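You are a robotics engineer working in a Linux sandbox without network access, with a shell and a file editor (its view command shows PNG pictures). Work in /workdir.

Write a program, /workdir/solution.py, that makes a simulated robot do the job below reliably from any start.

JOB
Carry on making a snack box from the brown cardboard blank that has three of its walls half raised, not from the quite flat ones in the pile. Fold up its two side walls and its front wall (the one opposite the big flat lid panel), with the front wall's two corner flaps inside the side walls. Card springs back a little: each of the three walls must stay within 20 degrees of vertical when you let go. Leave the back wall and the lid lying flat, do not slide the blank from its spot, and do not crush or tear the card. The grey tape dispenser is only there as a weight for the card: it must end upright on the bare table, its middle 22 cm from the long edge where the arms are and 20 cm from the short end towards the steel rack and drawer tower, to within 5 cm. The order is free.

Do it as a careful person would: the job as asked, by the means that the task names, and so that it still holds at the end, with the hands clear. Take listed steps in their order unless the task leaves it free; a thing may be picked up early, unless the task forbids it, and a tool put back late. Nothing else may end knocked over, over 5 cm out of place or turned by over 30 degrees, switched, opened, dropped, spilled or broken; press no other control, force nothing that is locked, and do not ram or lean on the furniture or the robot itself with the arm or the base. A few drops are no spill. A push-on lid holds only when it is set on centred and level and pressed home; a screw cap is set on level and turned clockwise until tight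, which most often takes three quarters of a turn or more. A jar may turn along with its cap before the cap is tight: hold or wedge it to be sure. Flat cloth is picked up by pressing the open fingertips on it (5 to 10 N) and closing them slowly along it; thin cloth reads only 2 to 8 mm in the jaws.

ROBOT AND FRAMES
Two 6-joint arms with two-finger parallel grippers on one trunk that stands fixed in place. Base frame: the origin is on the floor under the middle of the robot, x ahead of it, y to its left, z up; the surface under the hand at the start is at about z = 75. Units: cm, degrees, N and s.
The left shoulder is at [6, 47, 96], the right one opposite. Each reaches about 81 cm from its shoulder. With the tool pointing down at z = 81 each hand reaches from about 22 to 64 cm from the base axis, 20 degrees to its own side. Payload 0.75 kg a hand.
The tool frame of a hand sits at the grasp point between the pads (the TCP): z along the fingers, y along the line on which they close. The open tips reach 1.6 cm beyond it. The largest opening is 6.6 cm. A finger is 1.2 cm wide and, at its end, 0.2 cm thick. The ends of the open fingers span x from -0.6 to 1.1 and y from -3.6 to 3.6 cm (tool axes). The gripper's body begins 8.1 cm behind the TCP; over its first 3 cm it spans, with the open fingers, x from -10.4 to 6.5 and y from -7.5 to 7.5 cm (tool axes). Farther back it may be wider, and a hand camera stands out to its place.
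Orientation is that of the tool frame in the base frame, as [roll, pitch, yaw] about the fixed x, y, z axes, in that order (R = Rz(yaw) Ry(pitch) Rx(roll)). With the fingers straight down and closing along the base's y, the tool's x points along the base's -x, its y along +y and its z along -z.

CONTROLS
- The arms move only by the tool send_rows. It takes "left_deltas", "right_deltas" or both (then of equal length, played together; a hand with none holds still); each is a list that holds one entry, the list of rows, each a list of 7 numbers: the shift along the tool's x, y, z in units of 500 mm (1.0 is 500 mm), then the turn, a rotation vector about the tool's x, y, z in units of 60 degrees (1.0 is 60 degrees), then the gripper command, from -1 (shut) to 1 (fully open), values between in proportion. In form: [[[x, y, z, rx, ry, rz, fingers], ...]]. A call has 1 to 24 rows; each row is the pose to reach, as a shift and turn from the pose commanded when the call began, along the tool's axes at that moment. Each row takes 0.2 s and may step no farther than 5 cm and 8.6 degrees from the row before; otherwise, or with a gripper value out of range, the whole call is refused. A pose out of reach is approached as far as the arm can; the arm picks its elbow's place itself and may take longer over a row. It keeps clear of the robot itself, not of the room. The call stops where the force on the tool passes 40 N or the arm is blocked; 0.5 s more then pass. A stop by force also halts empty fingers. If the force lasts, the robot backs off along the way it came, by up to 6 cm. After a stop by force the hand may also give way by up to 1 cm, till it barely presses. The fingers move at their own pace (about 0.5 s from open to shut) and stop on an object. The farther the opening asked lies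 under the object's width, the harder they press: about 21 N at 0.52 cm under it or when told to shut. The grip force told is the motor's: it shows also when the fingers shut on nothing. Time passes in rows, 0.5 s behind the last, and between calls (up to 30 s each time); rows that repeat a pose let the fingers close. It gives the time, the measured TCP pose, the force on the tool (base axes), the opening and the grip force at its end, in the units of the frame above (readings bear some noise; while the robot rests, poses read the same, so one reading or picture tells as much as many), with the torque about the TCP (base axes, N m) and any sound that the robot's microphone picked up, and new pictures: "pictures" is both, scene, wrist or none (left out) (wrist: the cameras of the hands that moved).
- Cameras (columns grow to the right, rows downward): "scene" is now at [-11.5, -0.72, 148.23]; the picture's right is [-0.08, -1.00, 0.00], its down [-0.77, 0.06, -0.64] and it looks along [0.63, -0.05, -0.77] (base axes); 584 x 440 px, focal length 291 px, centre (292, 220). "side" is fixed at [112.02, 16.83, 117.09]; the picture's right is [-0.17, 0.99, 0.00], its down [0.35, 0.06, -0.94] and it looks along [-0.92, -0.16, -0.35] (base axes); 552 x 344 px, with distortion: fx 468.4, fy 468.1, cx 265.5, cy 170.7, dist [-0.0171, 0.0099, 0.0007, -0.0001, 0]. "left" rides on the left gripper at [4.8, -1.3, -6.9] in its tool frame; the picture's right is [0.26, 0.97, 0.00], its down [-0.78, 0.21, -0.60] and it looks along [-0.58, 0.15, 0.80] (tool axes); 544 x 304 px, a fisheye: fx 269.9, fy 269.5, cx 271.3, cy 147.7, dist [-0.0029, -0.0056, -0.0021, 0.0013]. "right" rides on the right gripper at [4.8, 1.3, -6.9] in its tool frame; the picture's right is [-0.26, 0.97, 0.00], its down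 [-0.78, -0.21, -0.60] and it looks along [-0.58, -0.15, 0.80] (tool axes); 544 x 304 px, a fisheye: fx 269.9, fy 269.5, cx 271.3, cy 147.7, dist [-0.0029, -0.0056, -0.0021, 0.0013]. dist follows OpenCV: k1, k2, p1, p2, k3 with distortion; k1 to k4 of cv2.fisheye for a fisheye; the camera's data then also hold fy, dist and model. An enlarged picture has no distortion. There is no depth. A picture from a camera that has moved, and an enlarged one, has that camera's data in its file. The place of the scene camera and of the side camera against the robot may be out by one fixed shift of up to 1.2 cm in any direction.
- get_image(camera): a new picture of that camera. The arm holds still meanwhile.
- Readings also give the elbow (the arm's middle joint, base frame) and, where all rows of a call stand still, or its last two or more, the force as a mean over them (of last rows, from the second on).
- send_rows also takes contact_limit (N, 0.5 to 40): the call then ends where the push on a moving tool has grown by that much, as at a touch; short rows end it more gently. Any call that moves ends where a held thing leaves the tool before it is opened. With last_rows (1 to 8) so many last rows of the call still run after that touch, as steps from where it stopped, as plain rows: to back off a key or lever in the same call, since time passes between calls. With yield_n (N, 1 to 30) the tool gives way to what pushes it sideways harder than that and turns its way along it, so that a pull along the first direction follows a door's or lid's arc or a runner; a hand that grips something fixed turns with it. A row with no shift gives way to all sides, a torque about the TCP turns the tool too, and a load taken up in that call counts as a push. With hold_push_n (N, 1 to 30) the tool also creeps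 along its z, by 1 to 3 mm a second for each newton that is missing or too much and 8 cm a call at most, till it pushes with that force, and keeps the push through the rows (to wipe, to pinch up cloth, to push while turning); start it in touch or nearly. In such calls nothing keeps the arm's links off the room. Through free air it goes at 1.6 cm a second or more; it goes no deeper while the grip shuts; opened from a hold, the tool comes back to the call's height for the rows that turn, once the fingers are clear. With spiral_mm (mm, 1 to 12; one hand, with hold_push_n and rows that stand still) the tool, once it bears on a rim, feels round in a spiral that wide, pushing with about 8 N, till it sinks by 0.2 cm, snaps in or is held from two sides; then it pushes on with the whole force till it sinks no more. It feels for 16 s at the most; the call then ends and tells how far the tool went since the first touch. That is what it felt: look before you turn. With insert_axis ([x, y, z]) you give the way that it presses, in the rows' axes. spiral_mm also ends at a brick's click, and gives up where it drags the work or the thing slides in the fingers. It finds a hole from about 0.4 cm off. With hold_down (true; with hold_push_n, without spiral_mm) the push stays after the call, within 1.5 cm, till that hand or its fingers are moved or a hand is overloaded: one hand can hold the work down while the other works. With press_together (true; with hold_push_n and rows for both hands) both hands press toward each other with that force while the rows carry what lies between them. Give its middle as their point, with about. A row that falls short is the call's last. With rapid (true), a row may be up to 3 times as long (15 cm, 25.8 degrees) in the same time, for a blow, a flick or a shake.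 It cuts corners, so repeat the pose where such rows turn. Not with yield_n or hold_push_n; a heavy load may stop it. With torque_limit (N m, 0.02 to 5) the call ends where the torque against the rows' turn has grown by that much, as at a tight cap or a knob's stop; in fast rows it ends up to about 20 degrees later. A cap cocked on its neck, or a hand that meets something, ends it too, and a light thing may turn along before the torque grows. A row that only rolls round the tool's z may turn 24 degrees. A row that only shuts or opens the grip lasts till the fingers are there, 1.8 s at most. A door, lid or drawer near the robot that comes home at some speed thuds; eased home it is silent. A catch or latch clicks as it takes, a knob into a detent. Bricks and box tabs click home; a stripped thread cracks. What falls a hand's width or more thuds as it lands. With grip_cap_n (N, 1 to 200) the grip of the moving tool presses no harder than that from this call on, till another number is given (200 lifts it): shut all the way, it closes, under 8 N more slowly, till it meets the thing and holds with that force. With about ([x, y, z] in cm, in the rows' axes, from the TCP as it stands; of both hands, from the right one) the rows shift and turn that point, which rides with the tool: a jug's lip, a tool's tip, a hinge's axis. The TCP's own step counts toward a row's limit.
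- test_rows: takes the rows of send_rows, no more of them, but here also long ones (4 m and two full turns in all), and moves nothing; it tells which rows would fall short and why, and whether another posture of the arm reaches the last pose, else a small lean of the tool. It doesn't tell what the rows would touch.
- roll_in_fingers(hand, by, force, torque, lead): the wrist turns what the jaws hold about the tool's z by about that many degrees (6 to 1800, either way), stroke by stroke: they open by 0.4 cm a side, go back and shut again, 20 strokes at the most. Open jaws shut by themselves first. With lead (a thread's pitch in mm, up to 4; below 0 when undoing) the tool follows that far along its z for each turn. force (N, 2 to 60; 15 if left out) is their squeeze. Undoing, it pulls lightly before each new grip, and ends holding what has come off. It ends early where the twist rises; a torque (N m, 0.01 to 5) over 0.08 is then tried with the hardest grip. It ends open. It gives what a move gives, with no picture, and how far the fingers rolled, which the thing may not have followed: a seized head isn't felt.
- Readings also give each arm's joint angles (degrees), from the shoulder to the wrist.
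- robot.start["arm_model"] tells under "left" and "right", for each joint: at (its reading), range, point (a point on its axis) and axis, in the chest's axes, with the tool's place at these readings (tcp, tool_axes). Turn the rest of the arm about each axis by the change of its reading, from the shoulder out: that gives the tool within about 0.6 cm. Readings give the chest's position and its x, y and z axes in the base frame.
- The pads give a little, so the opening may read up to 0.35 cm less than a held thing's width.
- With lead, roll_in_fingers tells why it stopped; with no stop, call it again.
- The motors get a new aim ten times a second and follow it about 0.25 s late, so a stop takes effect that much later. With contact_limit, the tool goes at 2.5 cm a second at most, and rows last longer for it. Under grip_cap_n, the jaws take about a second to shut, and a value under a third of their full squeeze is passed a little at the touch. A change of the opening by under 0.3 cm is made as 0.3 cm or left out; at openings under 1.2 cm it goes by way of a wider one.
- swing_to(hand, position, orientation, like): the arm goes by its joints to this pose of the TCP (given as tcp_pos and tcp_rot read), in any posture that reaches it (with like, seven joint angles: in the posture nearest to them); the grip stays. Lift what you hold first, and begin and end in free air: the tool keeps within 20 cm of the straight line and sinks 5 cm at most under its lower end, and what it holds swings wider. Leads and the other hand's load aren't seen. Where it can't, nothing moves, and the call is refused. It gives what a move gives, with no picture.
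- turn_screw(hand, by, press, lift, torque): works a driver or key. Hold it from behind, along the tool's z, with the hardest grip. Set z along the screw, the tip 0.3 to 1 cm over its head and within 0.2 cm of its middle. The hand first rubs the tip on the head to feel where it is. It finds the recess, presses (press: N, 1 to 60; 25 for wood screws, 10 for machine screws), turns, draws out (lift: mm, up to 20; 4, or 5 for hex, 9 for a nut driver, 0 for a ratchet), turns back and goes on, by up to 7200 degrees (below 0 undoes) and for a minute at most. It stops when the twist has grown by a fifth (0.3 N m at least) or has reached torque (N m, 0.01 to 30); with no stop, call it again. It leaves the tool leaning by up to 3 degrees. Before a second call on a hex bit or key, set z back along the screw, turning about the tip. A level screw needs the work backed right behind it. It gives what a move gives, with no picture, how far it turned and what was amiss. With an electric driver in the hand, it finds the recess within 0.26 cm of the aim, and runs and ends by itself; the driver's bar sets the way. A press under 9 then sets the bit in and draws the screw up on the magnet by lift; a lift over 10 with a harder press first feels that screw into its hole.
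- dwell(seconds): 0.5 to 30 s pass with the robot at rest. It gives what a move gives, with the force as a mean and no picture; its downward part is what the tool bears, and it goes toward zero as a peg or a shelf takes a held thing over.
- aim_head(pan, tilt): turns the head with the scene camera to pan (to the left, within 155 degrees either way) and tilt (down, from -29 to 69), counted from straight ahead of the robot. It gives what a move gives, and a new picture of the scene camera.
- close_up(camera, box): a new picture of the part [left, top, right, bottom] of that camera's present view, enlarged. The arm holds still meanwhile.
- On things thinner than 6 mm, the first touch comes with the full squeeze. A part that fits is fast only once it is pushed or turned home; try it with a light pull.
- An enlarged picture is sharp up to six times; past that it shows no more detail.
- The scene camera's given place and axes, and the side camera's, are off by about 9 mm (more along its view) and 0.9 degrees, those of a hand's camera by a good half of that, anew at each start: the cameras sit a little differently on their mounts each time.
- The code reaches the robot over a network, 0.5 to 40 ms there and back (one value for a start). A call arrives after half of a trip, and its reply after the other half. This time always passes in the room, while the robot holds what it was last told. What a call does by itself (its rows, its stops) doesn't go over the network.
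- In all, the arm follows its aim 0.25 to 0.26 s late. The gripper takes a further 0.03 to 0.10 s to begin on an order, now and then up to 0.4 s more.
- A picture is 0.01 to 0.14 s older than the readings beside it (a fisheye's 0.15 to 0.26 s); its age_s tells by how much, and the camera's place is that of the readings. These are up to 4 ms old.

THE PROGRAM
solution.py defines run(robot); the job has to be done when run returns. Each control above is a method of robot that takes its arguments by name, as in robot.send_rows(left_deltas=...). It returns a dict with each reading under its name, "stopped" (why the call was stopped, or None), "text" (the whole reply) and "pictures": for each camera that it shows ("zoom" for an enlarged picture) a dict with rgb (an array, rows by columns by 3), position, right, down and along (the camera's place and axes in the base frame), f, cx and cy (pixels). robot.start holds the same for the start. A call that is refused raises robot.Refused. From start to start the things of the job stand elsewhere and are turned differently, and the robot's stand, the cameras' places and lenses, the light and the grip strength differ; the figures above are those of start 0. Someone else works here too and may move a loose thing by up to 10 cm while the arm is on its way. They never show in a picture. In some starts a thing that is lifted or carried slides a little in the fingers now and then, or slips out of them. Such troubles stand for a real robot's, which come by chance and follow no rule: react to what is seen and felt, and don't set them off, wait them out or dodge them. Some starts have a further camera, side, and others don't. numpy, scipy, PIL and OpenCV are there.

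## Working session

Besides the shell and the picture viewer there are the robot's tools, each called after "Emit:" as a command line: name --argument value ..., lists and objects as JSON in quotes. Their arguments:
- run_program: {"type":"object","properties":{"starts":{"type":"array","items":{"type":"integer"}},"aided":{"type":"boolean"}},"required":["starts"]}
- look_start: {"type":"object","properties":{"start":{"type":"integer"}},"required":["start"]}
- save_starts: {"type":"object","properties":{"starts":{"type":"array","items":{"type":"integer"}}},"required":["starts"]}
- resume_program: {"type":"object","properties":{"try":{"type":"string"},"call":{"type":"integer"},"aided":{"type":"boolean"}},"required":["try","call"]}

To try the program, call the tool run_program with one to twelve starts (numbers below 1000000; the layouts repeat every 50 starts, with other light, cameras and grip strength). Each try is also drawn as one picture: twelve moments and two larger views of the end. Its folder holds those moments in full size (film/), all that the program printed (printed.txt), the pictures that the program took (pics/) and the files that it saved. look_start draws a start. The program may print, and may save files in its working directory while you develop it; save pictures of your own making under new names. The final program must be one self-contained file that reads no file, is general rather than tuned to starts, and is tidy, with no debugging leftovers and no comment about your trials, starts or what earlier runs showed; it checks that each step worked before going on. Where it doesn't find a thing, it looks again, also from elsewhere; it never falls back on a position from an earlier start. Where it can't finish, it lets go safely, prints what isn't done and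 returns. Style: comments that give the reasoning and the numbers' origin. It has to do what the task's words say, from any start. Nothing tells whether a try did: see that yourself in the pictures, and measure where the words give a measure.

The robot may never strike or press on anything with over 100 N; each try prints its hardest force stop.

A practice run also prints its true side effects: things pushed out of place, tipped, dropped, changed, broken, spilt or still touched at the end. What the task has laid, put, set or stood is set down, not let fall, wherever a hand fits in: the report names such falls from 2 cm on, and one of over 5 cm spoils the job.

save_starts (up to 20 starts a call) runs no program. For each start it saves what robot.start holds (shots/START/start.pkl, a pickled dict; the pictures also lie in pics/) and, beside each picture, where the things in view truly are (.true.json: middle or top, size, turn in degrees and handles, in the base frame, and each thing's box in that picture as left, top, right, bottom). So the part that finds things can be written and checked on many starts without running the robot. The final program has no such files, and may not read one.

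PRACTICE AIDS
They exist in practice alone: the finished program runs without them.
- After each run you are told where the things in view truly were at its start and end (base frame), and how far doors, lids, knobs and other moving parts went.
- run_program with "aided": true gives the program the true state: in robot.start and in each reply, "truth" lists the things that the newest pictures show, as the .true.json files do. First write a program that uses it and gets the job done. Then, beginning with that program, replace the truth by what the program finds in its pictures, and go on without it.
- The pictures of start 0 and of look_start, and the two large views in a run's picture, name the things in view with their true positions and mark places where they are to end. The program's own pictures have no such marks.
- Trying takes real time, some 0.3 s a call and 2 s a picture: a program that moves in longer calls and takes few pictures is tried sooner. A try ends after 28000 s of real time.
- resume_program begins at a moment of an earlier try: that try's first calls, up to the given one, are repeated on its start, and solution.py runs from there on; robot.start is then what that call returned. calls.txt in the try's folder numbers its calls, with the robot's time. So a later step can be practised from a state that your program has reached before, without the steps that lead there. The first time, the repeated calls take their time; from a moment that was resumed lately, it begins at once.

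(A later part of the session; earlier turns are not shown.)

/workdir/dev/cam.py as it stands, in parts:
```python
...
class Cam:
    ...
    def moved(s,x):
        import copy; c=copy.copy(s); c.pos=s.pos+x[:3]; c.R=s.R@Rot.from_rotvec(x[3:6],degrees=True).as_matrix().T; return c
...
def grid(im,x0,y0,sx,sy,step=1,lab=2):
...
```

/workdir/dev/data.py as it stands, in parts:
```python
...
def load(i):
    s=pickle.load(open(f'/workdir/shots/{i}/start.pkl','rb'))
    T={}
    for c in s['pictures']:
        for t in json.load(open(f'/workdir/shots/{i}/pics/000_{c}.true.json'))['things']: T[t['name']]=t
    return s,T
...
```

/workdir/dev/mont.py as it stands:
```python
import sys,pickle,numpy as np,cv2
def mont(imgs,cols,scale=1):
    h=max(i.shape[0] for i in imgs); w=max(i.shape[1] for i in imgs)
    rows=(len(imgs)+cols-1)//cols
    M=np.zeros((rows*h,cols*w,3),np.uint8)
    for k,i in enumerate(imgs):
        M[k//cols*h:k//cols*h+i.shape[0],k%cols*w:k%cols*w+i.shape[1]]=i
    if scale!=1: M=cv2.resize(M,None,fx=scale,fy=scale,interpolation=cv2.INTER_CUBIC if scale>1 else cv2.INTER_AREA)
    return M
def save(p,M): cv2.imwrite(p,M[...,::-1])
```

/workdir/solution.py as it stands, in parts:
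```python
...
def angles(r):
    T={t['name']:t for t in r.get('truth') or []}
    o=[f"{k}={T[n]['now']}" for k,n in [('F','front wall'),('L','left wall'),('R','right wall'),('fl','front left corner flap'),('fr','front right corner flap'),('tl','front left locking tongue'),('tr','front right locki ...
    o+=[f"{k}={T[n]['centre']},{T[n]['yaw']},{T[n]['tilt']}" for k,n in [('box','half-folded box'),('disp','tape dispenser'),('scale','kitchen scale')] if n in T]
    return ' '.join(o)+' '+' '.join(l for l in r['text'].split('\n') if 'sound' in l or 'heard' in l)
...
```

View /workdir/view/a.png

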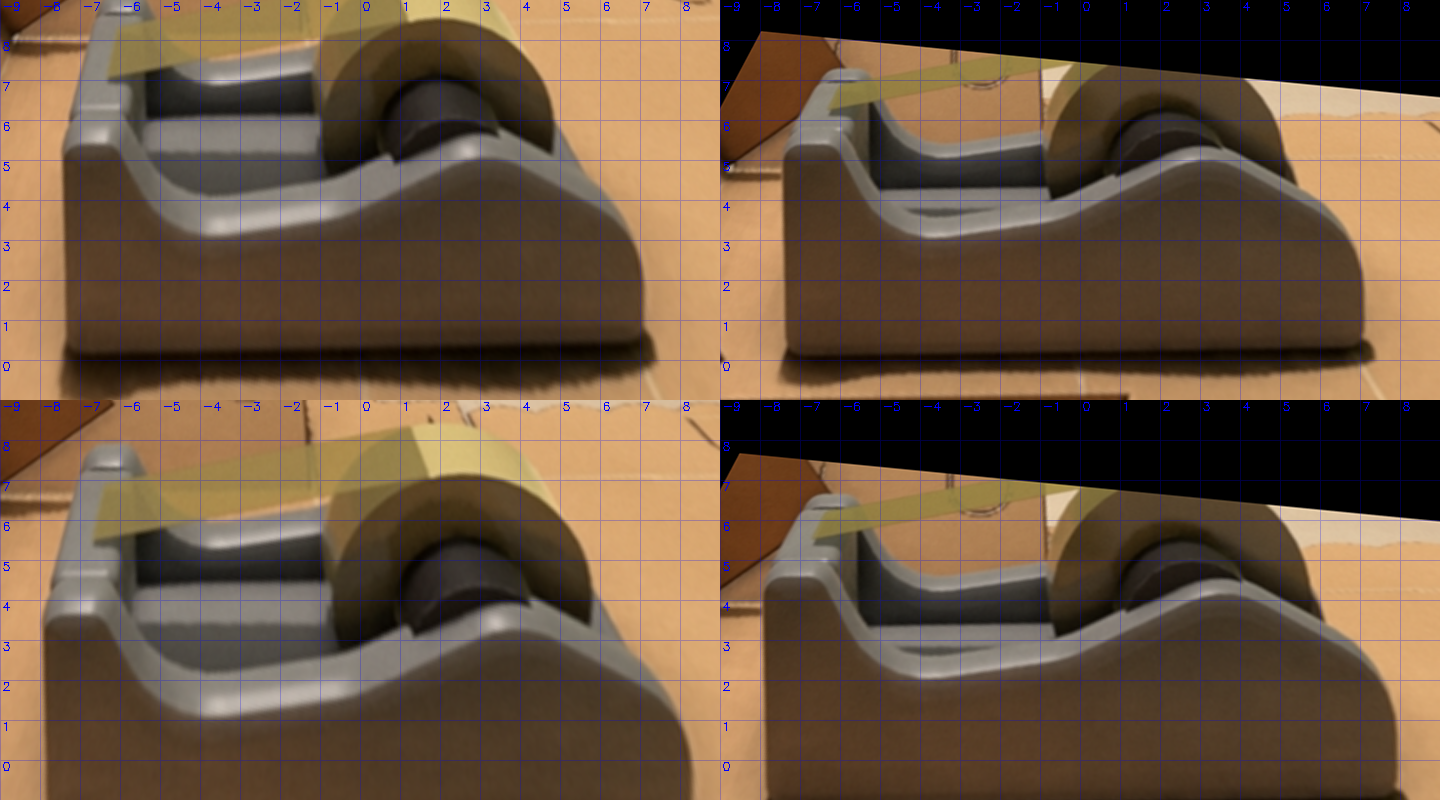

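```bash
cd /workdir
mkdir -p src; cat > src/a_head.py <<'E'
"""Fold up three walls of a half-folded snack box, then put the tape dispenser on its spot.

All lengths are in cm and all angles in degrees.
"""
import cv2
import numpy as np
from scipy.spatial.transform import Rotation


# ---------------------------------------------------------------- small tools

class Trouble(Exception):
    """A step did not work and cannot be mended; the text says which."""


def turn(vector):
    """The rotation matrix of a rotation vector."""
    return Rotation.from_rotvec(vector, degrees=True).as_matrix()


def turn_of(matrix):
    """The rotation vector of a rotation matrix."""
    return Rotation.from_matrix(matrix).as_rotvec(degrees=True)


def about_z(angle):
    return turn([0.0, 0.0, angle])


def wrap(angle, period=360.0):
    return (angle + period / 2) % period - period / 2


def length(vector):
    return float(np.linalg.norm(vector))


def leaning(heading, lean):
    """The tool's axes when the fingers point down and `lean` degrees towards `heading`.

    The jaws close level and across the heading; the hand camera is on the trailing side.
    """
    return about_z(heading) @ turn([0.0, 180.0 - lean, 0.0])

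E
cat > src/c_arm.py <<'E'

# ---------------------------------------------------------------- the arms

JOINTS = [0, 1, 3, 4, 5, 6]     # of the seven readings, the third is no joint
# A joint rests short of its command by a bias (gravity) and by a dead band (friction) against
# the way it last moved. Both are measured in free air; the bias is learnt anew after each move.
JOINT_BIAS = np.array([0.0, -0.45, 0.15, -0.45, -0.7, 0.6])
JOINT_BAND = np.array([0.18, 1.08, 0.58, 0.36, 0.35, 0.32])
TIP = 1.6                       # the fingertips reach this far beyond the TCP
OPEN, SHUT = 1.0, -1.0


class Arm:
    """One arm, moved by poses of its tool in the frame of the scene camera's measurements.

    The readings come from the motors and are off the true hand; `shift` and `twist` hold what
    the hand camera last found that difference to be.
    """

    def __init__(self, robot, side):
        self.robot, self.side = robot, side
        model, chest = robot.start["arm_model"][side], np.array(robot.start["chest position"])
        self.zero = np.array(model["at"])[JOINTS]
        self.limits = np.array(model["range"])[JOINTS]
        self.points = np.array(model["point"])[JOINTS] + chest
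        self.axes = np.array([a / np.linalg.norm(a) for a in np.array(model["axis"])[JOINTS]])
        self.tool = np.array(model["tcp"]) + chest, turn(turn_of(np.array(model["tool_axes"]).T))
        self.shoulder, elbow, wrist = self.points[[1, 2, 4]]
        self.span = length(elbow - self.shoulder) + length(wrist - elbow)
        self.hand_length = length(self.tool[0] - wrist)
        self.shift, self.twist = np.zeros(3), np.eye(3)
        self.bias, self.way = JOINT_BIAS.copy(), np.zeros(6)
        self.read(robot.start)
        self.grip = OPEN
        self.commanded = self.forward(self.joints + self.bias)[:2]

    def read(self, reply):
        side = self.side
        self.position = np.array(reply[side + "_tcp_pos"])
        self.rotation = Rotation.from_euler("xyz", reply[side + "_tcp_rot"], degrees=True).as_matrix()
        self.gap = reply[side + "_finger_gap"]
        self.joints = self.inverse(self.position, self.rotation,
                                   np.array(reply[side + "_joint angles"])[JOINTS])

    def pose(self):
        return self.position + self.shift, self.rotation @ self.twist

    def forward(self, joints):
        """The tool's position, axes and Jacobian at these joint angles."""
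        rotation, offset, axes, points = np.eye(3), np.zeros(3), [], []
        for axis, point, angle in zip(self.axes, self.points, joints - self.zero):
            axes.append(rotation @ axis)
            points.append(rotation @ point + offset)
            step = turn(axis * angle)
            offset = offset + rotation @ (point - step @ point)
            rotation = rotation @ step
        position = rotation @ self.tool[0] + offset
        jacobian = np.vstack([np.radians(np.cross(axes, position - np.array(points)).T),
                              np.transpose(axes)])
        return position, rotation @ self.tool[1], jacobian

    def inverse(self, position, rotation, joints):
        """The joint angles near `joints` for a pose; a little damping keeps a stretched arm tame."""
        for _ in range(30):
            here, axes, jacobian = self.forward(joints)
            miss = np.r_[position - here, turn_of(rotation @ axes.T)]
            step = np.linalg.solve(jacobian.T @ jacobian + 1e-5 * np.eye(6), jacobian.T @ miss)
            joints = joints + step * min(1.0, 15.0 / (np.abs(step).max() + 1e-9))
            joints = np.clip(joints, *self.limits.T)
            if np.abs(step).max() < 1e-3:
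                break
        return joints

    def slack(self, position, rotation):
        """How far the wrist stays inside the reach of the stretched arm at this pose."""
        wrist = position - self.shift - self.hand_length * (rotation @ self.twist.T)[:, 2]
        return self.span - length(wrist - self.shoulder)

    def send(self, commands, **limits):
        """Play commanded poses as rows; returns why they were stopped, or None."""
        for first in range(0, len(commands), 24):
            here, axes = self.commanded
            part = commands[first:first + 24]
            rows = [np.r_[axes.T @ (p - here) / 50, turn_of(axes.T @ r) / 60, self.grip].tolist()
                    for p, r in part]
            reply = self.robot.send_rows(**{self.side + "_deltas": [rows]}, **limits)
            self.read(reply)
            if reply["stopped"]:
                self.commanded = self.forward(self.joints + self.bias + self.way * JOINT_BAND)[:2]
                return reply["stopped"]
            self.commanded = part[-1]
        return None

    def move(self, position, rotation=None, step=2.5, learn=True, **limits):
        """Go straight to a pose, each joint commanded ahead by what it is going to lag.

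        `learn` is for free air: what the joints then miss is taken into their bias.
        """
        position = np.asarray(position, float) - self.shift
        rotation = self.rotation if rotation is None else rotation @ self.twist.T
        swing = turn_of(self.rotation.T @ rotation)
        count = int(np.ceil(max(1.0, length(position - self.position) / step, length(swing) / (2 * step))))
        joints, commands = self.joints, []
        for part in np.arange(1, count + 1) / count:
            aim = self.inverse(self.position + part * (position - self.position),
                               self.rotation @ turn(part * swing), joints)
            self.way = np.where(np.abs(aim - joints) > 0.04 / count ** 0.5, np.sign(aim - joints), self.way)
            joints = aim
            command = self.forward(aim + self.bias + self.way * JOINT_BAND)[:2]
            commands += in_rows(commands[-1] if commands else self.commanded, command)
        # Two rows on the spot let the soft joints come to rest before they are read.
        stopped = self.send(commands + commands[-1:] * 2, **limits)
        if learn and not stopped:
            self.bias += 0.8 * np.clip(joints - self.joints, -1.5, 1.5)
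        return stopped

    def go(self, position, rotation=None, step=2.5, within=None):
        """A move through free air; with `within` it is mended till the TCP is that near."""
        rotation = self.pose()[1] if rotation is None else rotation
        for _ in range(4):
            stopped = self.move(position, rotation, step)
            if stopped:
                raise Trouble(f"the {self.side} arm was stopped: {stopped}")
            if within is None or length(self.pose()[0] - position) < within:
                break

    def set_grip(self, grip, **limits):
        self.grip = grip
        self.send([self.commanded] * 5, **limits)


def in_rows(start, end):
    """The way between two commanded poses, cut to the 5 cm and 8.6 degrees allowed to a row."""
    swing = turn_of(start[1].T @ end[1])
    count = int(max(length(end[0] - start[0]) / 4.8, length(swing) / 8.3)) + 1
    return [(start[0] + part * (end[0] - start[0]), start[1] @ turn(part * swing))
            for part in np.arange(1, count + 1) / count]

E
cat > dev/aid.py <<'E'

import pickle
np.set_printoptions(suppress=True,precision=2,linewidth=200)
class Rec:
    """wraps the robot, keeps last reply, saves pictures with readings"""
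    def __init__(s,r): s._r=r; s.start=r.start; s.Refused=r.Refused; s.last=r.start; s.truth={}; s.note(r.start); s.n=0
    def note(s,rep):
        for t in rep.get('truth') or []: s.truth[t['name']]=t
    def __getattr__(s,n):
        f=getattr(s._r,n)
        def g(**kw):
            rep=f(**kw); s.note(rep)
            if 'left_tcp_pos' in rep: s.last=rep
            return rep
        return g
    def keep(s,name,rep,**extra):
        pickle.dump({'reply':rep,'last':{k:v for k,v in s.last.items() if k not in('pictures','truth')},'truth':dict(s.truth),**extra},open(name+'.pkl','wb')); return rep
    def img(s,cam,name): return s.keep(name,s.get_image(camera=cam))
    def zoom(s,cam,box,name): return s.keep(name,s.close_up(camera=cam,box=[int(b) for b in box]))
    def state(s):
        T=s.truth
        o=[f"{k}={T[n]['now']}" for k,n in [('F','front wall'),('L','left wall'),('R','right wall'),('fl','front left corner flap'),('fr','front right corner flap')] if n in T]
        o+=[f"{k}={T[n]['centre']},{T[n]['yaw']},{T[n]['tilt']}" for k,n in [('box','half-folded box'),('disp','tape dispenser'),('scale','kitchen scale')] if n in T]
        return ' '.join(o)
def show(a,p,R,tag=''):
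    q,Q=a.pose(); print(tag,a.side[0],np.array(p),'err',q-p,turn_of(Q@R.T).round(1),'gap',a.gap,'slack %.1f'%a.slack(p,R))
def proj(c,P):
    d=np.array(P,float)-c['position']
    return np.array([c['cx']+c['f']*(d@c['right'])/(d@c['along']),c['cy']+c['f']*(d@c['down'])/(d@c['along'])])
E
cat > dev/e4.py <<'E'
def run(robot):
    r=Rec(robot); L,Ra=Arm(r,'left'),Arm(r,'right')
    def go(a,p,R,tag='',**k):
        a.go(p,R,**k); show(a,np.array(p,float),R,tag)
    go(L,[33,35,103],leaning(0,0))
    r.get_image(camera='side')
    D=np.array(r.truth['tape dispenser']['centre'])-[0,0,3.6]
    for k,(lean,tx,tz,name) in enumerate([(25,0.5,1.5,'body'),(25,3,2.8,'peak'),(35,2.5,2.8,'peak35'),(25,0.7,5.0,'rollfront'),(25,2.4,5.8,'rolltop')]):
        t=r.truth['tape dispenser']; D=np.array(t['centre'])-[0,0,3.6]
        R=leaning(t['yaw'],lean); p=D+about_z(t['yaw'])@[tx,0,tz]-TIP*R[:,2]
        go(Ra,p+[-3,0,11],R,'hi'); r.img('right',f'h{k}a')
        go(Ra,p+[0,0,5],R,'hover',within=0.1); r.img('right',f'h{k}b')
        Ra.move(p,R,step=0.5,learn=False); show(Ra,p,R,'down'); r.img('right',f'h{k}c')
        r.zoom('side',[90,130,320,340],f's{k}a'); print(name,r.state())
        Ra.set_grip(SHUT); print('gap',Ra.gap,r.last['right_grip_force'],r.state())
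        print(Ra.move(p+[0,0,4],R,step=0.5)); show(Ra,p+[0,0,4],R,'up'); r.dwell(seconds=5)
        r.zoom('side',[90,130,320,340],f's{k}b'); print(name,r.state(),r.last['right_force']); r.img('right',f'h{k}d')
        Ra.move(p,R,step=0.4,learn=False); show(Ra,p,R,'set')
        Ra.set_grip(OPEN); go(Ra,p+[0,0,6],R,step=1); print(r.state())
E
cat src/a_head.py src/c_arm.py dev/aid.py dev/e4.py > solution.py
```

```text
(no output)
```

Emit:
run_program --starts '[0]' --aided true

```text
start 0: the program crashed; ended at 40 s after 21 calls; force stops 1, the hardest at 40 N; side effects: tape dispenser is still touched; picture: runs/008_start0/film.png
truly, at the start (base frame, cm): left wall middle [48.0, 4.9, 77.7], turned to 55.2 degrees (shut 90.0, open 0.0); right wall middle [48.0, -14.9, 77.7], turned to 54.9 degrees (shut 90.0, open 0.0); front wall middle [40.0, -5.0, 77.9], turned to 55.2 degrees (shut 90.0, open 0.0); tape dispenser middle [54.0, -5.0, 78.7], turned 0.0 degrees; packing table's front top [38.0, 7.0, 75.0], turned -90.0 degrees; front right corner flap middle [42.4, -12.8, 79.6], turned to 90.0 degrees (shut 90.0, open 0.0); front right locking tongue middle [44.5, -15.5, 78.6], turned to -0.0 degrees (shut 25.0, open 0.0); front left locking tongue middle [44.5, 5.5, 78.7], turned to -0.0 degrees (shut 25.0, open 0.0); front left corner flap middle [42.4, 2.8, 79.6], turned to 90.0 degrees (shut 90.0, open 0.0); back right locking tongue middle [51.5, -15.5, 78.6], turned to -0.0 degrees (shut 25.0, open 0.0); kitchen scale tare button middle [46.6, 19.5, 76.9], slid to -0.0 (shut 0.0, open 0.2); back left locking tongue middle [51.5, 5.5, 78.7], turned to -0.0 degrees (shut 25.0, open 0.0); half-folded box middle [48.0, -5.0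, 75.0], turned 180.0 degrees; back right corner flap middle [57.3, -15.5, 75.3], turned to 4.7 degrees (shut 90.0, open 0.0); kitchen scale middle [55.2, 25.0, 75.9], turned -90.0 degrees; back left corner flap middle [57.3, 5.5, 75.0], turned to 0.0 degrees (shut 90.0, open 0.0)
truly, at the end (base frame, cm): left wall middle [48.9, 4.9, 77.7], turned to 54.7 degrees (shut 90.0, open 0.0); right wall middle [49.2, -14.9, 77.7], turned to 54.1 degrees (shut 90.0, open 0.0); front wall middle [41.1, -5.1, 77.8], turned to 54.3 degrees (shut 90.0, open 0.0); tape dispenser middle [52.9, -6.3, 78.8], turned -1.0 degrees; packing table's front top [38.0, 7.0, 75.0], turned -90.0 degrees; half-folded box middle [49.1, -5.0, 75.0], turned -179.0 degrees; back wall middle [58.6, -4.9, 75.1], turned to -0.0 degrees (shut 90.0, open 0.0); back right locking tongue middle [52.7, -15.5, 78.6], turned to -0.0 degrees (shut 25.0, open 0.0); front right corner flap middle [43.5, -12.9, 79.6], turned to 89.9 degrees (shut 90.0, open 0.0); back left locking tongue middle [52.4, 5.6, 78.6], turned to -0.0 degrees (shut 25.0, open 0.0); front right locking tongue middle [45.7, -15.6, 78.6], turned to -0.0 degrees (shut 25.0, open 0.0); back right corner flap middle [58.5, -15.4, 75.2], turned to 3.1 degrees (shut 90.0, open 0.0); front left corner flap middle [43.3, 2.8, 79.6], turned to 90.1 degrees (shut 90.0, open 0.0); front left locking tongue middle [45.4, 5.5, 78.6], turned to -0.0 degrees (shut 25.0, open 0.0); back left corner flap middle [58.3, 5.6, 75.1], turned to 0.3 degrees (shut 90.0, open 0.0); lid panel middle [68.2, -4.8, 75.1], turned to 0.0 degrees (shut 90.0, open 0.0)
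truly, parts that move: left wall turns from 90 (shut) to 0 (open) degrees: 55.2 at the start, 54.7 to 55.2 on the way, 54.7 at the end; right wall turns from 90 (shut) to 0 (open) degrees: 54.9 at the start, 54.1 to 54.9 on the way, 54.1 at the end; front wall turns from 90 (shut) to 0 (open) degrees: 55.2 at the start, 54.2 to 55.2 on the way, 54.3 at the end; front right corner flap turns from 90 (shut) to 0 (open) degrees: 90 at the start, 89.9 to 90 on the way, 89.9 at the end; front right locking tongue turns from 25 (shut) to 0 (open) degrees: -0 at the start, -0 to -0 on the way, -0 at the end; front left locking tongue turns from 25 (shut) to 0 (open) degrees: -0 at the start, -0 to -0 on the way, -0 at the end; front left corner flap turns from 90 (shut) to 0 (open) degrees: 90 at the start, 90 to 90.1 on the way, 90.1 at the end; back right locking tongue turns from 25 (shut) to 0 (open) degrees: -0 at the start, -0 to -0 on the way, -0 at the end
 l [ 33.  35. 103.] err [0.38 0.16 0.21] [-0.3  0.1 -0.2] gap 6.61 slack 20.6
hi r [50.82 -5.   89.05] err [ 0.02  0.48 -0.55] [0.4 0.  0.4] gap 6.61 slack 3.9
hover r [53.82 -5.   83.05] err [0.22 0.05 0.22] [ 0.4 -0.5 -0.1] gap 6.61 slack 2.8
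down r [53.82 -5.   78.05] err [0.03 1.24 2.99] [ 2.8 -2.3  0.2] gap 6.61 slack 3.0
body F=55.2 L=55.2 R=54.9 fl=90.0 fr=90.0 box=[48.0, -5.0, 75.0],180.0,0 disp=[54.0, -3.6, 79.5],0.0,21 scale=[55.2, 25.0, 75.9],-90.0,0
gap 5.74 20.9 F=55.1 L=55.1 R=54.8 fl=90.0 fr=90.0 box=[48.0, -5.0, 75.0],180.0,0 disp=[54.0, -3.7, 79.4],0.0,19 scale=[55.2, 25.0, 75.9],-90.0,0
None
up r [53.82 -5.   82.05] err [-0.4  -0.1  -0.23] [-0.3  0.8 -0.3] gap 1.88 slack 2.9
body F=54.2 L=54.8 R=54.1 fl=90.1 fr=89.9 box=[48.1, -5.8, 75.1],-179.0,0 disp=[53.9, -5.5, 79.1],-1.0,1 scale=[55.2, 25.0, 75.9],-90.0,0 [-0.5, -0.9, -6.8]
set r [53.82 -5.   78.05] err [0.72 0.47 3.01] [ 1.3 -2.5  0.2] gap 1.88 slack 3.0
 r [53.82 -5.   84.05] err [-0.52 -0.49 -2.71] [-1.6  1.9  0. ] gap 2.88 slack 2.7
F=54.3 L=54.7 R=54.1 fl=90.1 fr=89.9 box=[49.1, -5.0, 75.1],-179.0,0 disp=[53.5, -5.9, 78.9],-1.0,3 scale=[55.2, 25.0, 75.9],-90.0,0
Traceback (most recent call last):
  File "solution.py", line 222, in run
    go(Ra,p+[-3,0,11],R,'hi'); r.img('right',f'h{k}a')
    ~~^^^^^^^^^^^^^^^^^^^^^^^
  File "solution.py", line 215, in go
    a.go(p,R,**k); show(a,np.array(p,float),R,tag)
    ~~~~^^^^^^^^^
  File "solution.py", line 167, in go
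    raise Trouble(f"the {self.side} arm was stopped: {stopped}")
<run_path>.Trouble: the right arm was stopped: stopped in row 3 (right hand): the force on the tool passed its limit at 40 N (the readings are from after the stop); the commanded pose is now the measured one
```

```bash
cd /workdir; python3 -c "
import sys,glob; sys.path.insert(0,'dev')
from mont import *
d='runs/008_start0'
def g(n): return list(pickle.load(open(f'{d}/{n}.pkl','rb'))['reply']['pictures'].values())[0]['rgb']
save('view/a.png',mont([g(n) for n in ['h0a','h0b','h0c','s0a','s0b','h0d']],3,1.1))
"
```

```text
(no output)
```

View /workdir/view/a.png

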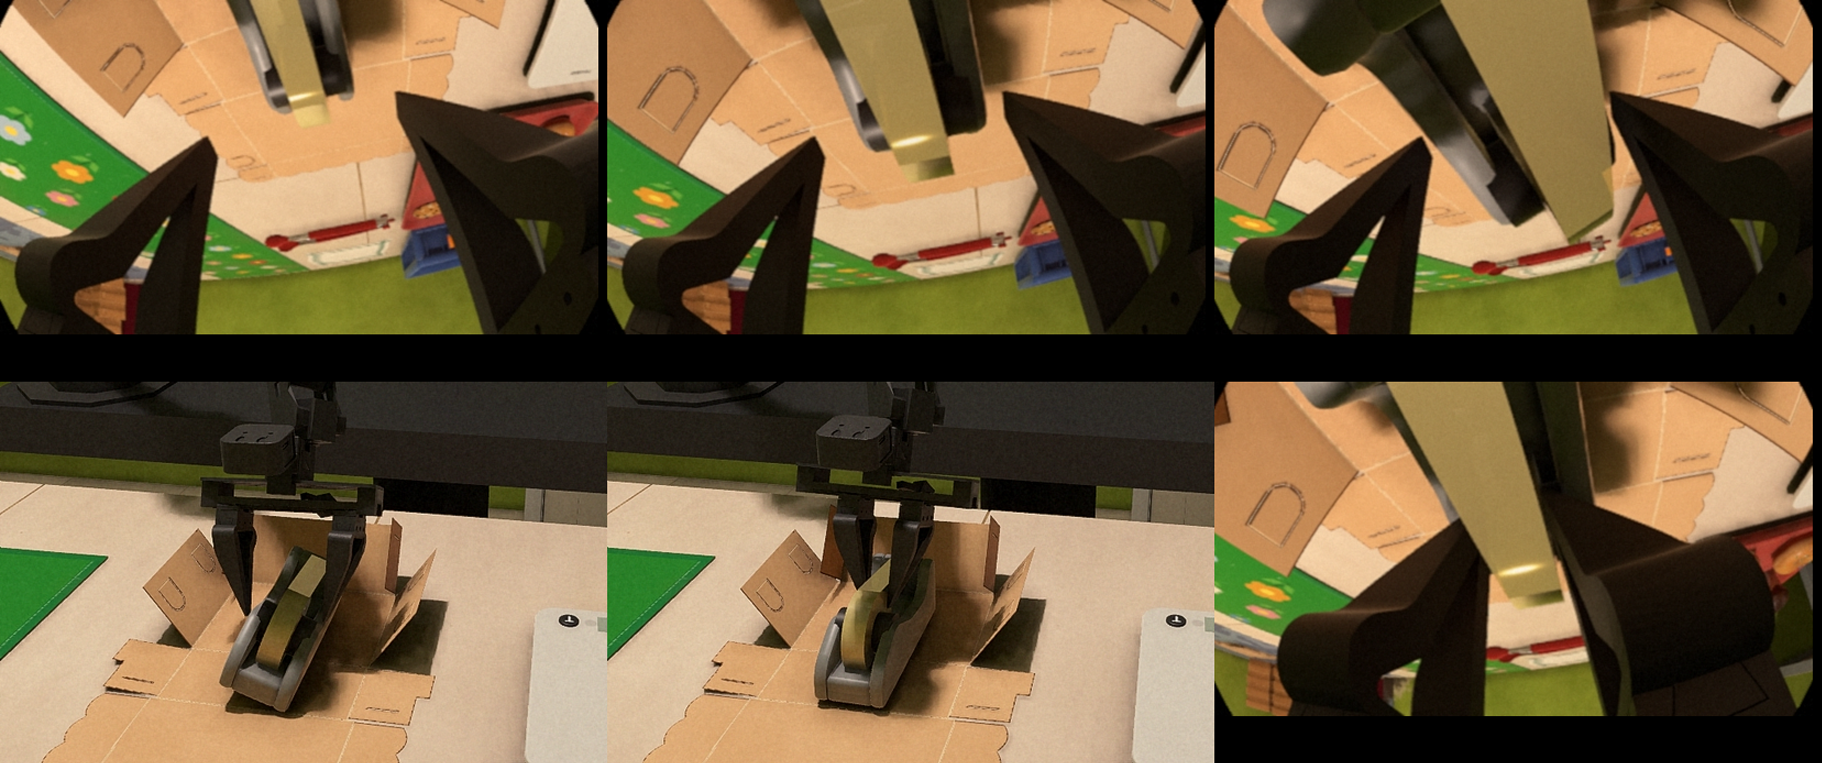

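```bash
cd /workdir; cat > dev/e4.py <<'E'
def run(robot):
    r=Rec(robot); L,Ra=Arm(r,'left'),Arm(r,'right')
    def go(a,p,R,tag='',**k):
        a.go(p,R,**k)
    go(L,[33,35,103],leaning(0,0))
    r.get_image(camera='side')
    for k,(lean,tx,tz,name) in enumerate([(25,0.5,5.0,'rollfront'),(25,1.3,5.7,'mid'),(25,2.4,5.9,'rolltop'),(45,1.2,5.5,'45'),(10,0.2,4.8,'10')]):
        t=r.truth['tape dispenser']; D=np.array(t['centre'])-[0,0,3.6]
        R=leaning(t['yaw'],lean); p=D+about_z(t['yaw'])@[tx,0,tz]-TIP*R[:,2]
        go(Ra,p+[-6,0,8],R,'hi'); r.img('right',f'h{k}a')
        go(Ra,p+[0,0,3],R,'hover',within=0.1); r.img('right',f'h{k}b')
        Ra.move(p,R,step=0.5,learn=False); show(Ra,p,R,'down'); r.img('right',f'h{k}c')
        Ra.set_grip(SHUT); r.zoom('side',[110,150,300,320],f's{k}a'); print(name,'gap',Ra.gap,r.last['right_grip_force'],r.state()[40:])
        print(Ra.move(p+[0,0,4],R,step=0.5,learn=False)); show(Ra,p+[0,0,4],R,'up'); print(r.state()[40:]); r.dwell(seconds=8)
        r.zoom('side',[110,150,300,320],f's{k}b'); print(r.state()[40:],r.last['right_force']); r.img('right',f'h{k}d')
        Ra.move(p+[0,0,.5],R,step=0.4,learn=False); show(Ra,p,R,'set')
        Ra.set_grip(OPEN); go(Ra,p+[0,0,6],R,step=1); print(r.state()[40:])
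E
cat src/a_head.py src/c_arm.py dev/aid.py dev/e4.py > solution.py
```

```text
(no output)
```

Emit:
run_program --starts '[0]' --aided true

```text
start 0: the program ran to its end; ended at 144 s after 92 calls; force stops 1, the hardest at 40 N; side effects: none; picture: runs/009_start0/film.png
truly, at the start (base frame, cm): left wall middle [48.0, 4.9, 77.7], turned to 55.2 degrees (shut 90.0, open 0.0); right wall middle [48.0, -14.9, 77.7], turned to 54.9 degrees (shut 90.0, open 0.0); front wall middle [40.0, -5.0, 77.9], turned to 55.2 degrees (shut 90.0, open 0.0); tape dispenser middle [54.0, -5.0, 78.7], turned 0.0 degrees; packing table's front top [38.0, 7.0, 75.0], turned -90.0 degrees; front right corner flap middle [42.4, -12.8, 79.6], turned to 90.0 degrees (shut 90.0, open 0.0); front right locking tongue middle [44.5, -15.5, 78.6], turned to -0.0 degrees (shut 25.0, open 0.0); front left locking tongue middle [44.5, 5.5, 78.7], turned to -0.0 degrees (shut 25.0, open 0.0); front left corner flap middle [42.4, 2.8, 79.6], turned to 90.0 degrees (shut 90.0, open 0.0); back right locking tongue middle [51.5, -15.5, 78.6], turned to -0.0 degrees (shut 25.0, open 0.0); kitchen scale tare button middle [46.6, 19.5, 76.9], slid to -0.0 (shut 0.0, open 0.2); back left locking tongue middle [51.5, 5.5, 78.7], turned to -0.0 degrees (shut 25.0, open 0.0); half-folded box middle [48.0, -5.0, 75.0], turned 180.0 degrees; back right corner flap middle [57.3, -15.5, 75.3], turned to 4.7 degrees (shut 90.0, open 0.0); kitchen scale middle [55.2, 25.0, 75.9], turned -90.0 degrees; back left corner flap middle [57.3, 5.5, 75.0], turned to 0.0 degrees (shut 90.0, open 0.0)
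truly, at the end (base frame, cm): left wall middle [48.3, 4.4, 77.7], turned to 54.8 degrees (shut 90.0, open 0.0); right wall middle [48.6, -15.4, 77.7], turned to 54.2 degrees (shut 90.0, open 0.0); front wall middle [40.4, -5.6, 77.9], turned to 54.4 degrees (shut 90.0, open 0.0); tape dispenser middle [54.1, -7.7, 78.7], turned -1.0 degrees; packing table's front top [38.0, 7.0, 75.0], turned -90.0 degrees; back right locking tongue middle [52.1, -16.0, 78.6], turned to -0.0 degrees (shut 25.0, open 0.0); back wall middle [57.9, -5.3, 75.0], turned to 0.0 degrees (shut 90.0, open 0.0); half-folded box middle [48.5, -5.4, 75.0], turned -179.0 degrees; front right corner flap middle [42.9, -13.4, 79.6], turned to 90.0 degrees (shut 90.0, open 0.0); front right locking tongue middle [45.1, -16.1, 78.6], turned to -0.0 degrees (shut 25.0, open 0.0); back right corner flap middle [57.9, -15.8, 75.1], turned to 1.9 degrees (shut 90.0, open 0.0); back left locking tongue middle [51.8, 5.1, 78.6], turned to -0.0 degrees (shut 25.0, open 0.0); front left corner flap middle [42.7, 2.3, 79.6], turned to 90.0 degrees (shut 90.0, open 0.0); front left locking tongue middle [44.8, 5.0, 78.6], turned to -0.0 degrees (shut 25.0, open 0.0); back left corner flap middle [57.6, 5.2, 75.1], turned to 0.1 degrees (shut 90.0, open 0.0); lid panel middle [67.6, -5.2, 75.1], turned to 0.1 degrees (shut 90.0, open 0.0)
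truly, parts that move: left wall turns from 90 (shut) to 0 (open) degrees: 55.2 at the start, 54.8 to 55.2 on the way, 54.8 at the end; right wall turns from 90 (shut) to 0 (open) degrees: 54.9 at the start, 54.2 to 54.9 on the way, 54.2 at the end; front wall turns from 90 (shut) to 0 (open) degrees: 55.2 at the start, 54.4 to 55.2 on the way, 54.4 at the end; front right corner flap turns from 90 (shut) to 0 (open) degrees: 90 at the start, 89.9 to 90 on the way, 90 at the end; front right locking tongue turns from 25 (shut) to 0 (open) degrees: -0 at the start, -0 to -0 on the way, -0 at the end; front left locking tongue turns from 25 (shut) to 0 (open) degrees: -0 at the start, -0 to -0 on the way, -0 at the end; front left corner flap turns from 90 (shut) to 0 (open) degrees: 90 at the start, 90 to 90.1 on the way, 90 at the end; back right locking tongue turns from 25 (shut) to 0 (open) degrees: -0 at the start, -0 to -0 on the way, -0 at the end
0,3 scale=[55.2, 25.0, 75.9],-90.0,0
=[48.5, -4.8, 75.1],-180.0,0 disp=[53.6, -6.4, 80.7],-1.0,2 scale=[55.2, 25.0, 75.9],-90.0,0 [10.7, 11.0, -14.8]
set r [54.62 -5.81 82.25] err [ 0.06 -0.12  0.75] [-0.   0.  -0.5] gap 1.88 slack 2.8
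=[48.5, -4.8, 75.0],-180.0,0 disp=[54.1, -6.3, 78.7],-2.0,0 scale=[55.2, 25.0, 75.9],-90.0,0
down r [55.82 -6.36 82.45] err [-0.05 -0.09 -0.12] [-0.3  0.1 -0. ] gap 6.61 slack 2.2
rolltop gap 1.88 21.1 =[48.5, -5.0, 75.0],-180.0,0 disp=[54.1, -6.6, 78.7],-2.0,0 scale=[55.2, 25.0, 75.9],-90.0,0
None
up r [55.82 -6.36 86.45] err [-0.31 -0.2  -1.86] [-1.1  2.  -0.1] gap 1.88 slack 1.8
=[48.5, -5.0, 75.1],-180.0,0 disp=[53.9, -6.8, 81.4],-2.0,2 scale=[55.2, 25.0, 75.9],-90.0,0
=[48.5, -5.0, 75.1],-180.0,0 disp=[54.0, -6.8, 81.9],-3.0,1 scale=[55.2, 25.0, 75.9],-90.0,0 [25.4, 25.4, -9.6]
set r [55.82 -6.36 82.45] err [-0.25 -0.03  0.17] [ 0.   0.6 -0.2] gap 1.88 slack 2.2
=[48.5, -5.0, 75.0],-180.0,0 disp=[54.1, -6.6, 78.7],-2.0,0 scale=[55.2, 25.0, 75.9],-90.0,0
down r [54.17 -6.6  81.73] err [ 0.01 -0.16  0.06] [-0.2  0.  -0.1] gap 6.61 slack 7.4
45 gap 1.88 21.2 =[48.4, -5.1, 75.0],-180.0,0 disp=[54.0, -6.8, 78.7],-3.0,0 scale=[55.2, 25.0, 75.9],-90.0,0
None
up r [54.17 -6.6  85.73] err [-0.55 -0.62 -3.75] [-2.3  2.3 -0.3] gap 1.88 slack 7.2
=[48.4, -5.1, 75.0],-180.0,0 disp=[53.5, -7.6, 78.9],-3.0,3 scale=[55.2, 25.0, 75.9],-90.0,0
=[48.4, -5.1, 75.0],-180.0,0 disp=[53.6, -7.6, 79.4],-3.0,2 scale=[55.2, 25.0, 75.9],-90.0,0 [15.0, 18.6, -23.2]
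set r [54.17 -6.6  81.73] err [-0.09 -0.29  0.03] [-0.5  0.2 -0.1] gap 1.88 slack 7.4
=[48.5, -5.1, 75.0],-180.0,0 disp=[54.0, -7.3, 78.7],-2.0,0 scale=[55.2, 25.0, 75.9],-90.0,0
down r [53.92 -7.3  81.48] err [-0.26 -0.1  -0.25] [-0.1  0.6 -0.5] gap 6.5 slack 0.7
10 gap 1.88 20.8 =[48.5, -5.5, 75.0],-179.0,0 disp=[54.0, -7.6, 78.7],-2.0,0 scale=[55.2, 25.0, 75.9],-90.0,0
stopped in row 4 (right hand): the force on the tool passed its limit at 40 N (the readings are from after the stop); the commanded pose is now the measured one
up r [53.92 -7.3  85.48] err [-0.4  -0.13 -4.15] [-0.3  0.9 -0.4] gap 1.88 slack 0.2
=[48.5, -5.5, 75.0],-179.0,0 disp=[53.8, -7.8, 78.7],-2.0,0 scale=[55.2, 25.0, 75.9],-90.0,0
=[48.5, -5.5, 75.0],-179.0,0 disp=[53.8, -7.8, 78.7],-2.0,0 scale=[55.2, 25.0, 75.9],-90.0,0 [8.7, 8.6, 3.1]
set r [53.92 -7.3  81.48] err [-0.18 -0.02  0.23] [-0.1  0.3  0.1] gap 1.88 slack 0.7
=[48.5, -5.4, 75.0],-179.0,0 disp=[54.1, -7.7, 78.7],-1.0,0 scale=[55.2, 25.0, 75.9],-90.0,0
```

```bash
cd /workdir; head -14 runs/009_start0/printed.txt; python3 -c "
import sys,glob; sys.path.insert(0,'dev')
from mont import *
d='runs/009_start0'
def g(n): return list(pickle.load(open(f'{d}/{n}.pkl','rb'))['reply']['pictures'].values())[0]['rgb']
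save('view/a.png',mont([g(n) for n in ['h0a','h0b','h0d','s0b','s1b','s2b']],3,1.0))
"
```

```text
down r [53.82 -5.   81.55] err [-0.34 -0.14 -0.18] [-0.3 -0.   0.2] gap 6.58 slack 2.9
rollfront gap 1.88 20.9 =[48.0, -5.0, 75.0],-180.0,0 disp=[54.0, -5.2, 78.7],0.0,0 scale=[55.2, 25.0, 75.9],-90.0,0
None
up r [53.82 -5.   85.55] err [-0.66 -0.52 -3.04] [-1.4  2.2 -0. ] gap 1.88 slack 2.5
=[48.0, -5.0, 75.0],-180.0,0 disp=[53.6, -5.9, 79.8],0.0,2 scale=[55.2, 25.0, 75.9],-90.0,0
=[48.0, -5.0, 75.0],-180.0,0 disp=[53.8, -5.8, 80.4],0.0,2 scale=[55.2, 25.0, 75.9],-90.0,0 [9.3, 11.1, -15.1]
set r [53.82 -5.   81.55] err [-0.37 -0.43 -0.15] [-0.4  0.5 -0.4] gap 1.88 slack 2.9
=[48.5, -4.7, 75.0],180.0,0 disp=[54.0, -5.8, 78.7],-1.0,0 scale=[55.2, 25.0, 75.9],-90.0,0
down r [54.62 -5.81 82.25] err [0.02 0.03 0.24] [-0.2 -0.2  0. ] gap 6.61 slack 2.8
mid gap 1.88 20.9 =[48.5, -4.8, 75.0],-180.0,0 disp=[54.0, -6.0, 78.7],-1.0,0 scale=[55.2, 25.0, 75.9],-90.0,0
None
up r [54.62 -5.81 86.25] err [-0.38 -0.26 -2.33] [-1.6  1.8  0.1] gap 1.88 slack 2.3
=[48.5, -4.8, 75.1],-180.0,0 disp=[53.5, -6.5, 80.2],-1.0,3 scale=[55.2, 25.0, 75.9],-90.0,0
=[48.5, -4.8, 75.1],-180.0,0 disp=[53.6, -6.4, 80.7],-1.0,2 scale=[55.2, 25.0, 75.9],-90.0,0 [10.7, 11.0, -14.8]
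```

View /workdir/view/a.png

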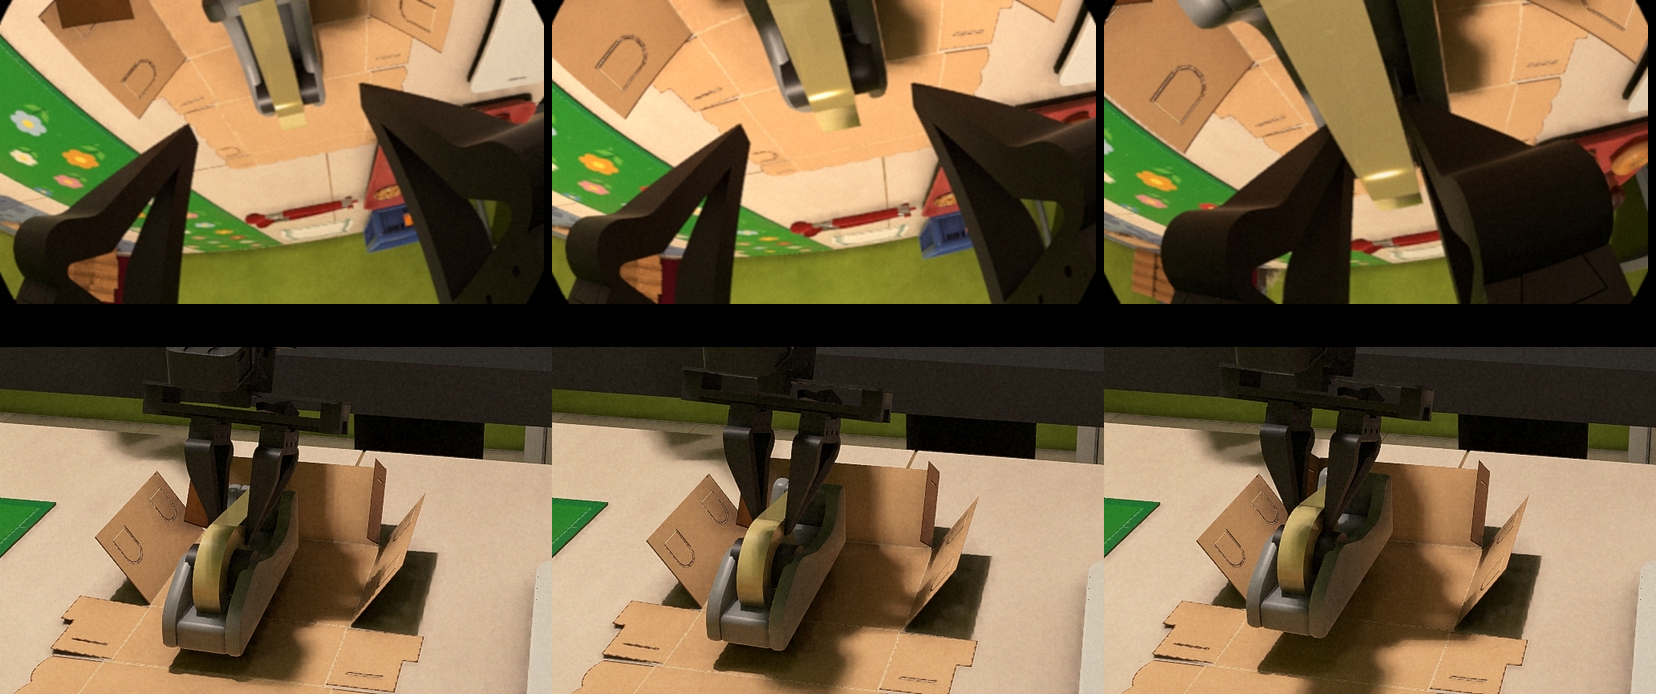

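```bash
cd /workdir
python3 - <<'E'
import sys; sys.path.insert(0,'/workdir/dev')
from cam import *; from mont import *; from data import *
out=[]
for h in('left','right'):
    S=[load(i)[0] for i in ALL]
    I=np.array([s['pictures'][h]['rgb'] for s in S]).astype(np.float32)
    m=np.median(I,0).astype(np.uint8)
    m=(255*(m/255.)**0.6).astype(np.uint8)
    m=cv2.resize(m,None,fx=1.6,fy=1.6,interpolation=cv2.INTER_CUBIC)
    s=S[0]; c=Cam(s['pictures'][h]); p=np.array(s[h+'_tcp_pos']); R=Rot.from_euler('xyz',s[h+'_tcp_rot'],degrees=True).as_matrix()
    print(h,R.T@(c.pos-p),c.R@R)
    for y in(-3.3,3.3):
        for x,z in[(-.6,1.6),(.6,1.6),(0,0),(1.1,0),(-1.1,0)]:
            u=(c.proj(p+R@[x,y,z])+.5)*1.6-.5; cv2.circle(m,tuple(int(round(a)) for a in u),2,(255,0,0) if z else (0,255,255),-1)
    out.append(m)
    sd=(I.mean(-1)<60).mean(0); out.append(cv2.resize(np.repeat((sd*255).astype(np.uint8)[...,None],3,-1),None,fx=1.6,fy=1.6))
save('/workdir/view/a.png',mont(out,2))
E
```

```text
left [ 4.79 -1.23 -6.89] [[ 0.26  0.97 -0.  ]
 [-0.78  0.2  -0.6 ]
 [-0.58  0.15  0.8 ]]
right [ 4.79  1.29 -6.93] [[-0.26  0.97 -0.  ]
 [-0.78 -0.21 -0.6 ]
 [-0.58 -0.15  0.8 ]]
```

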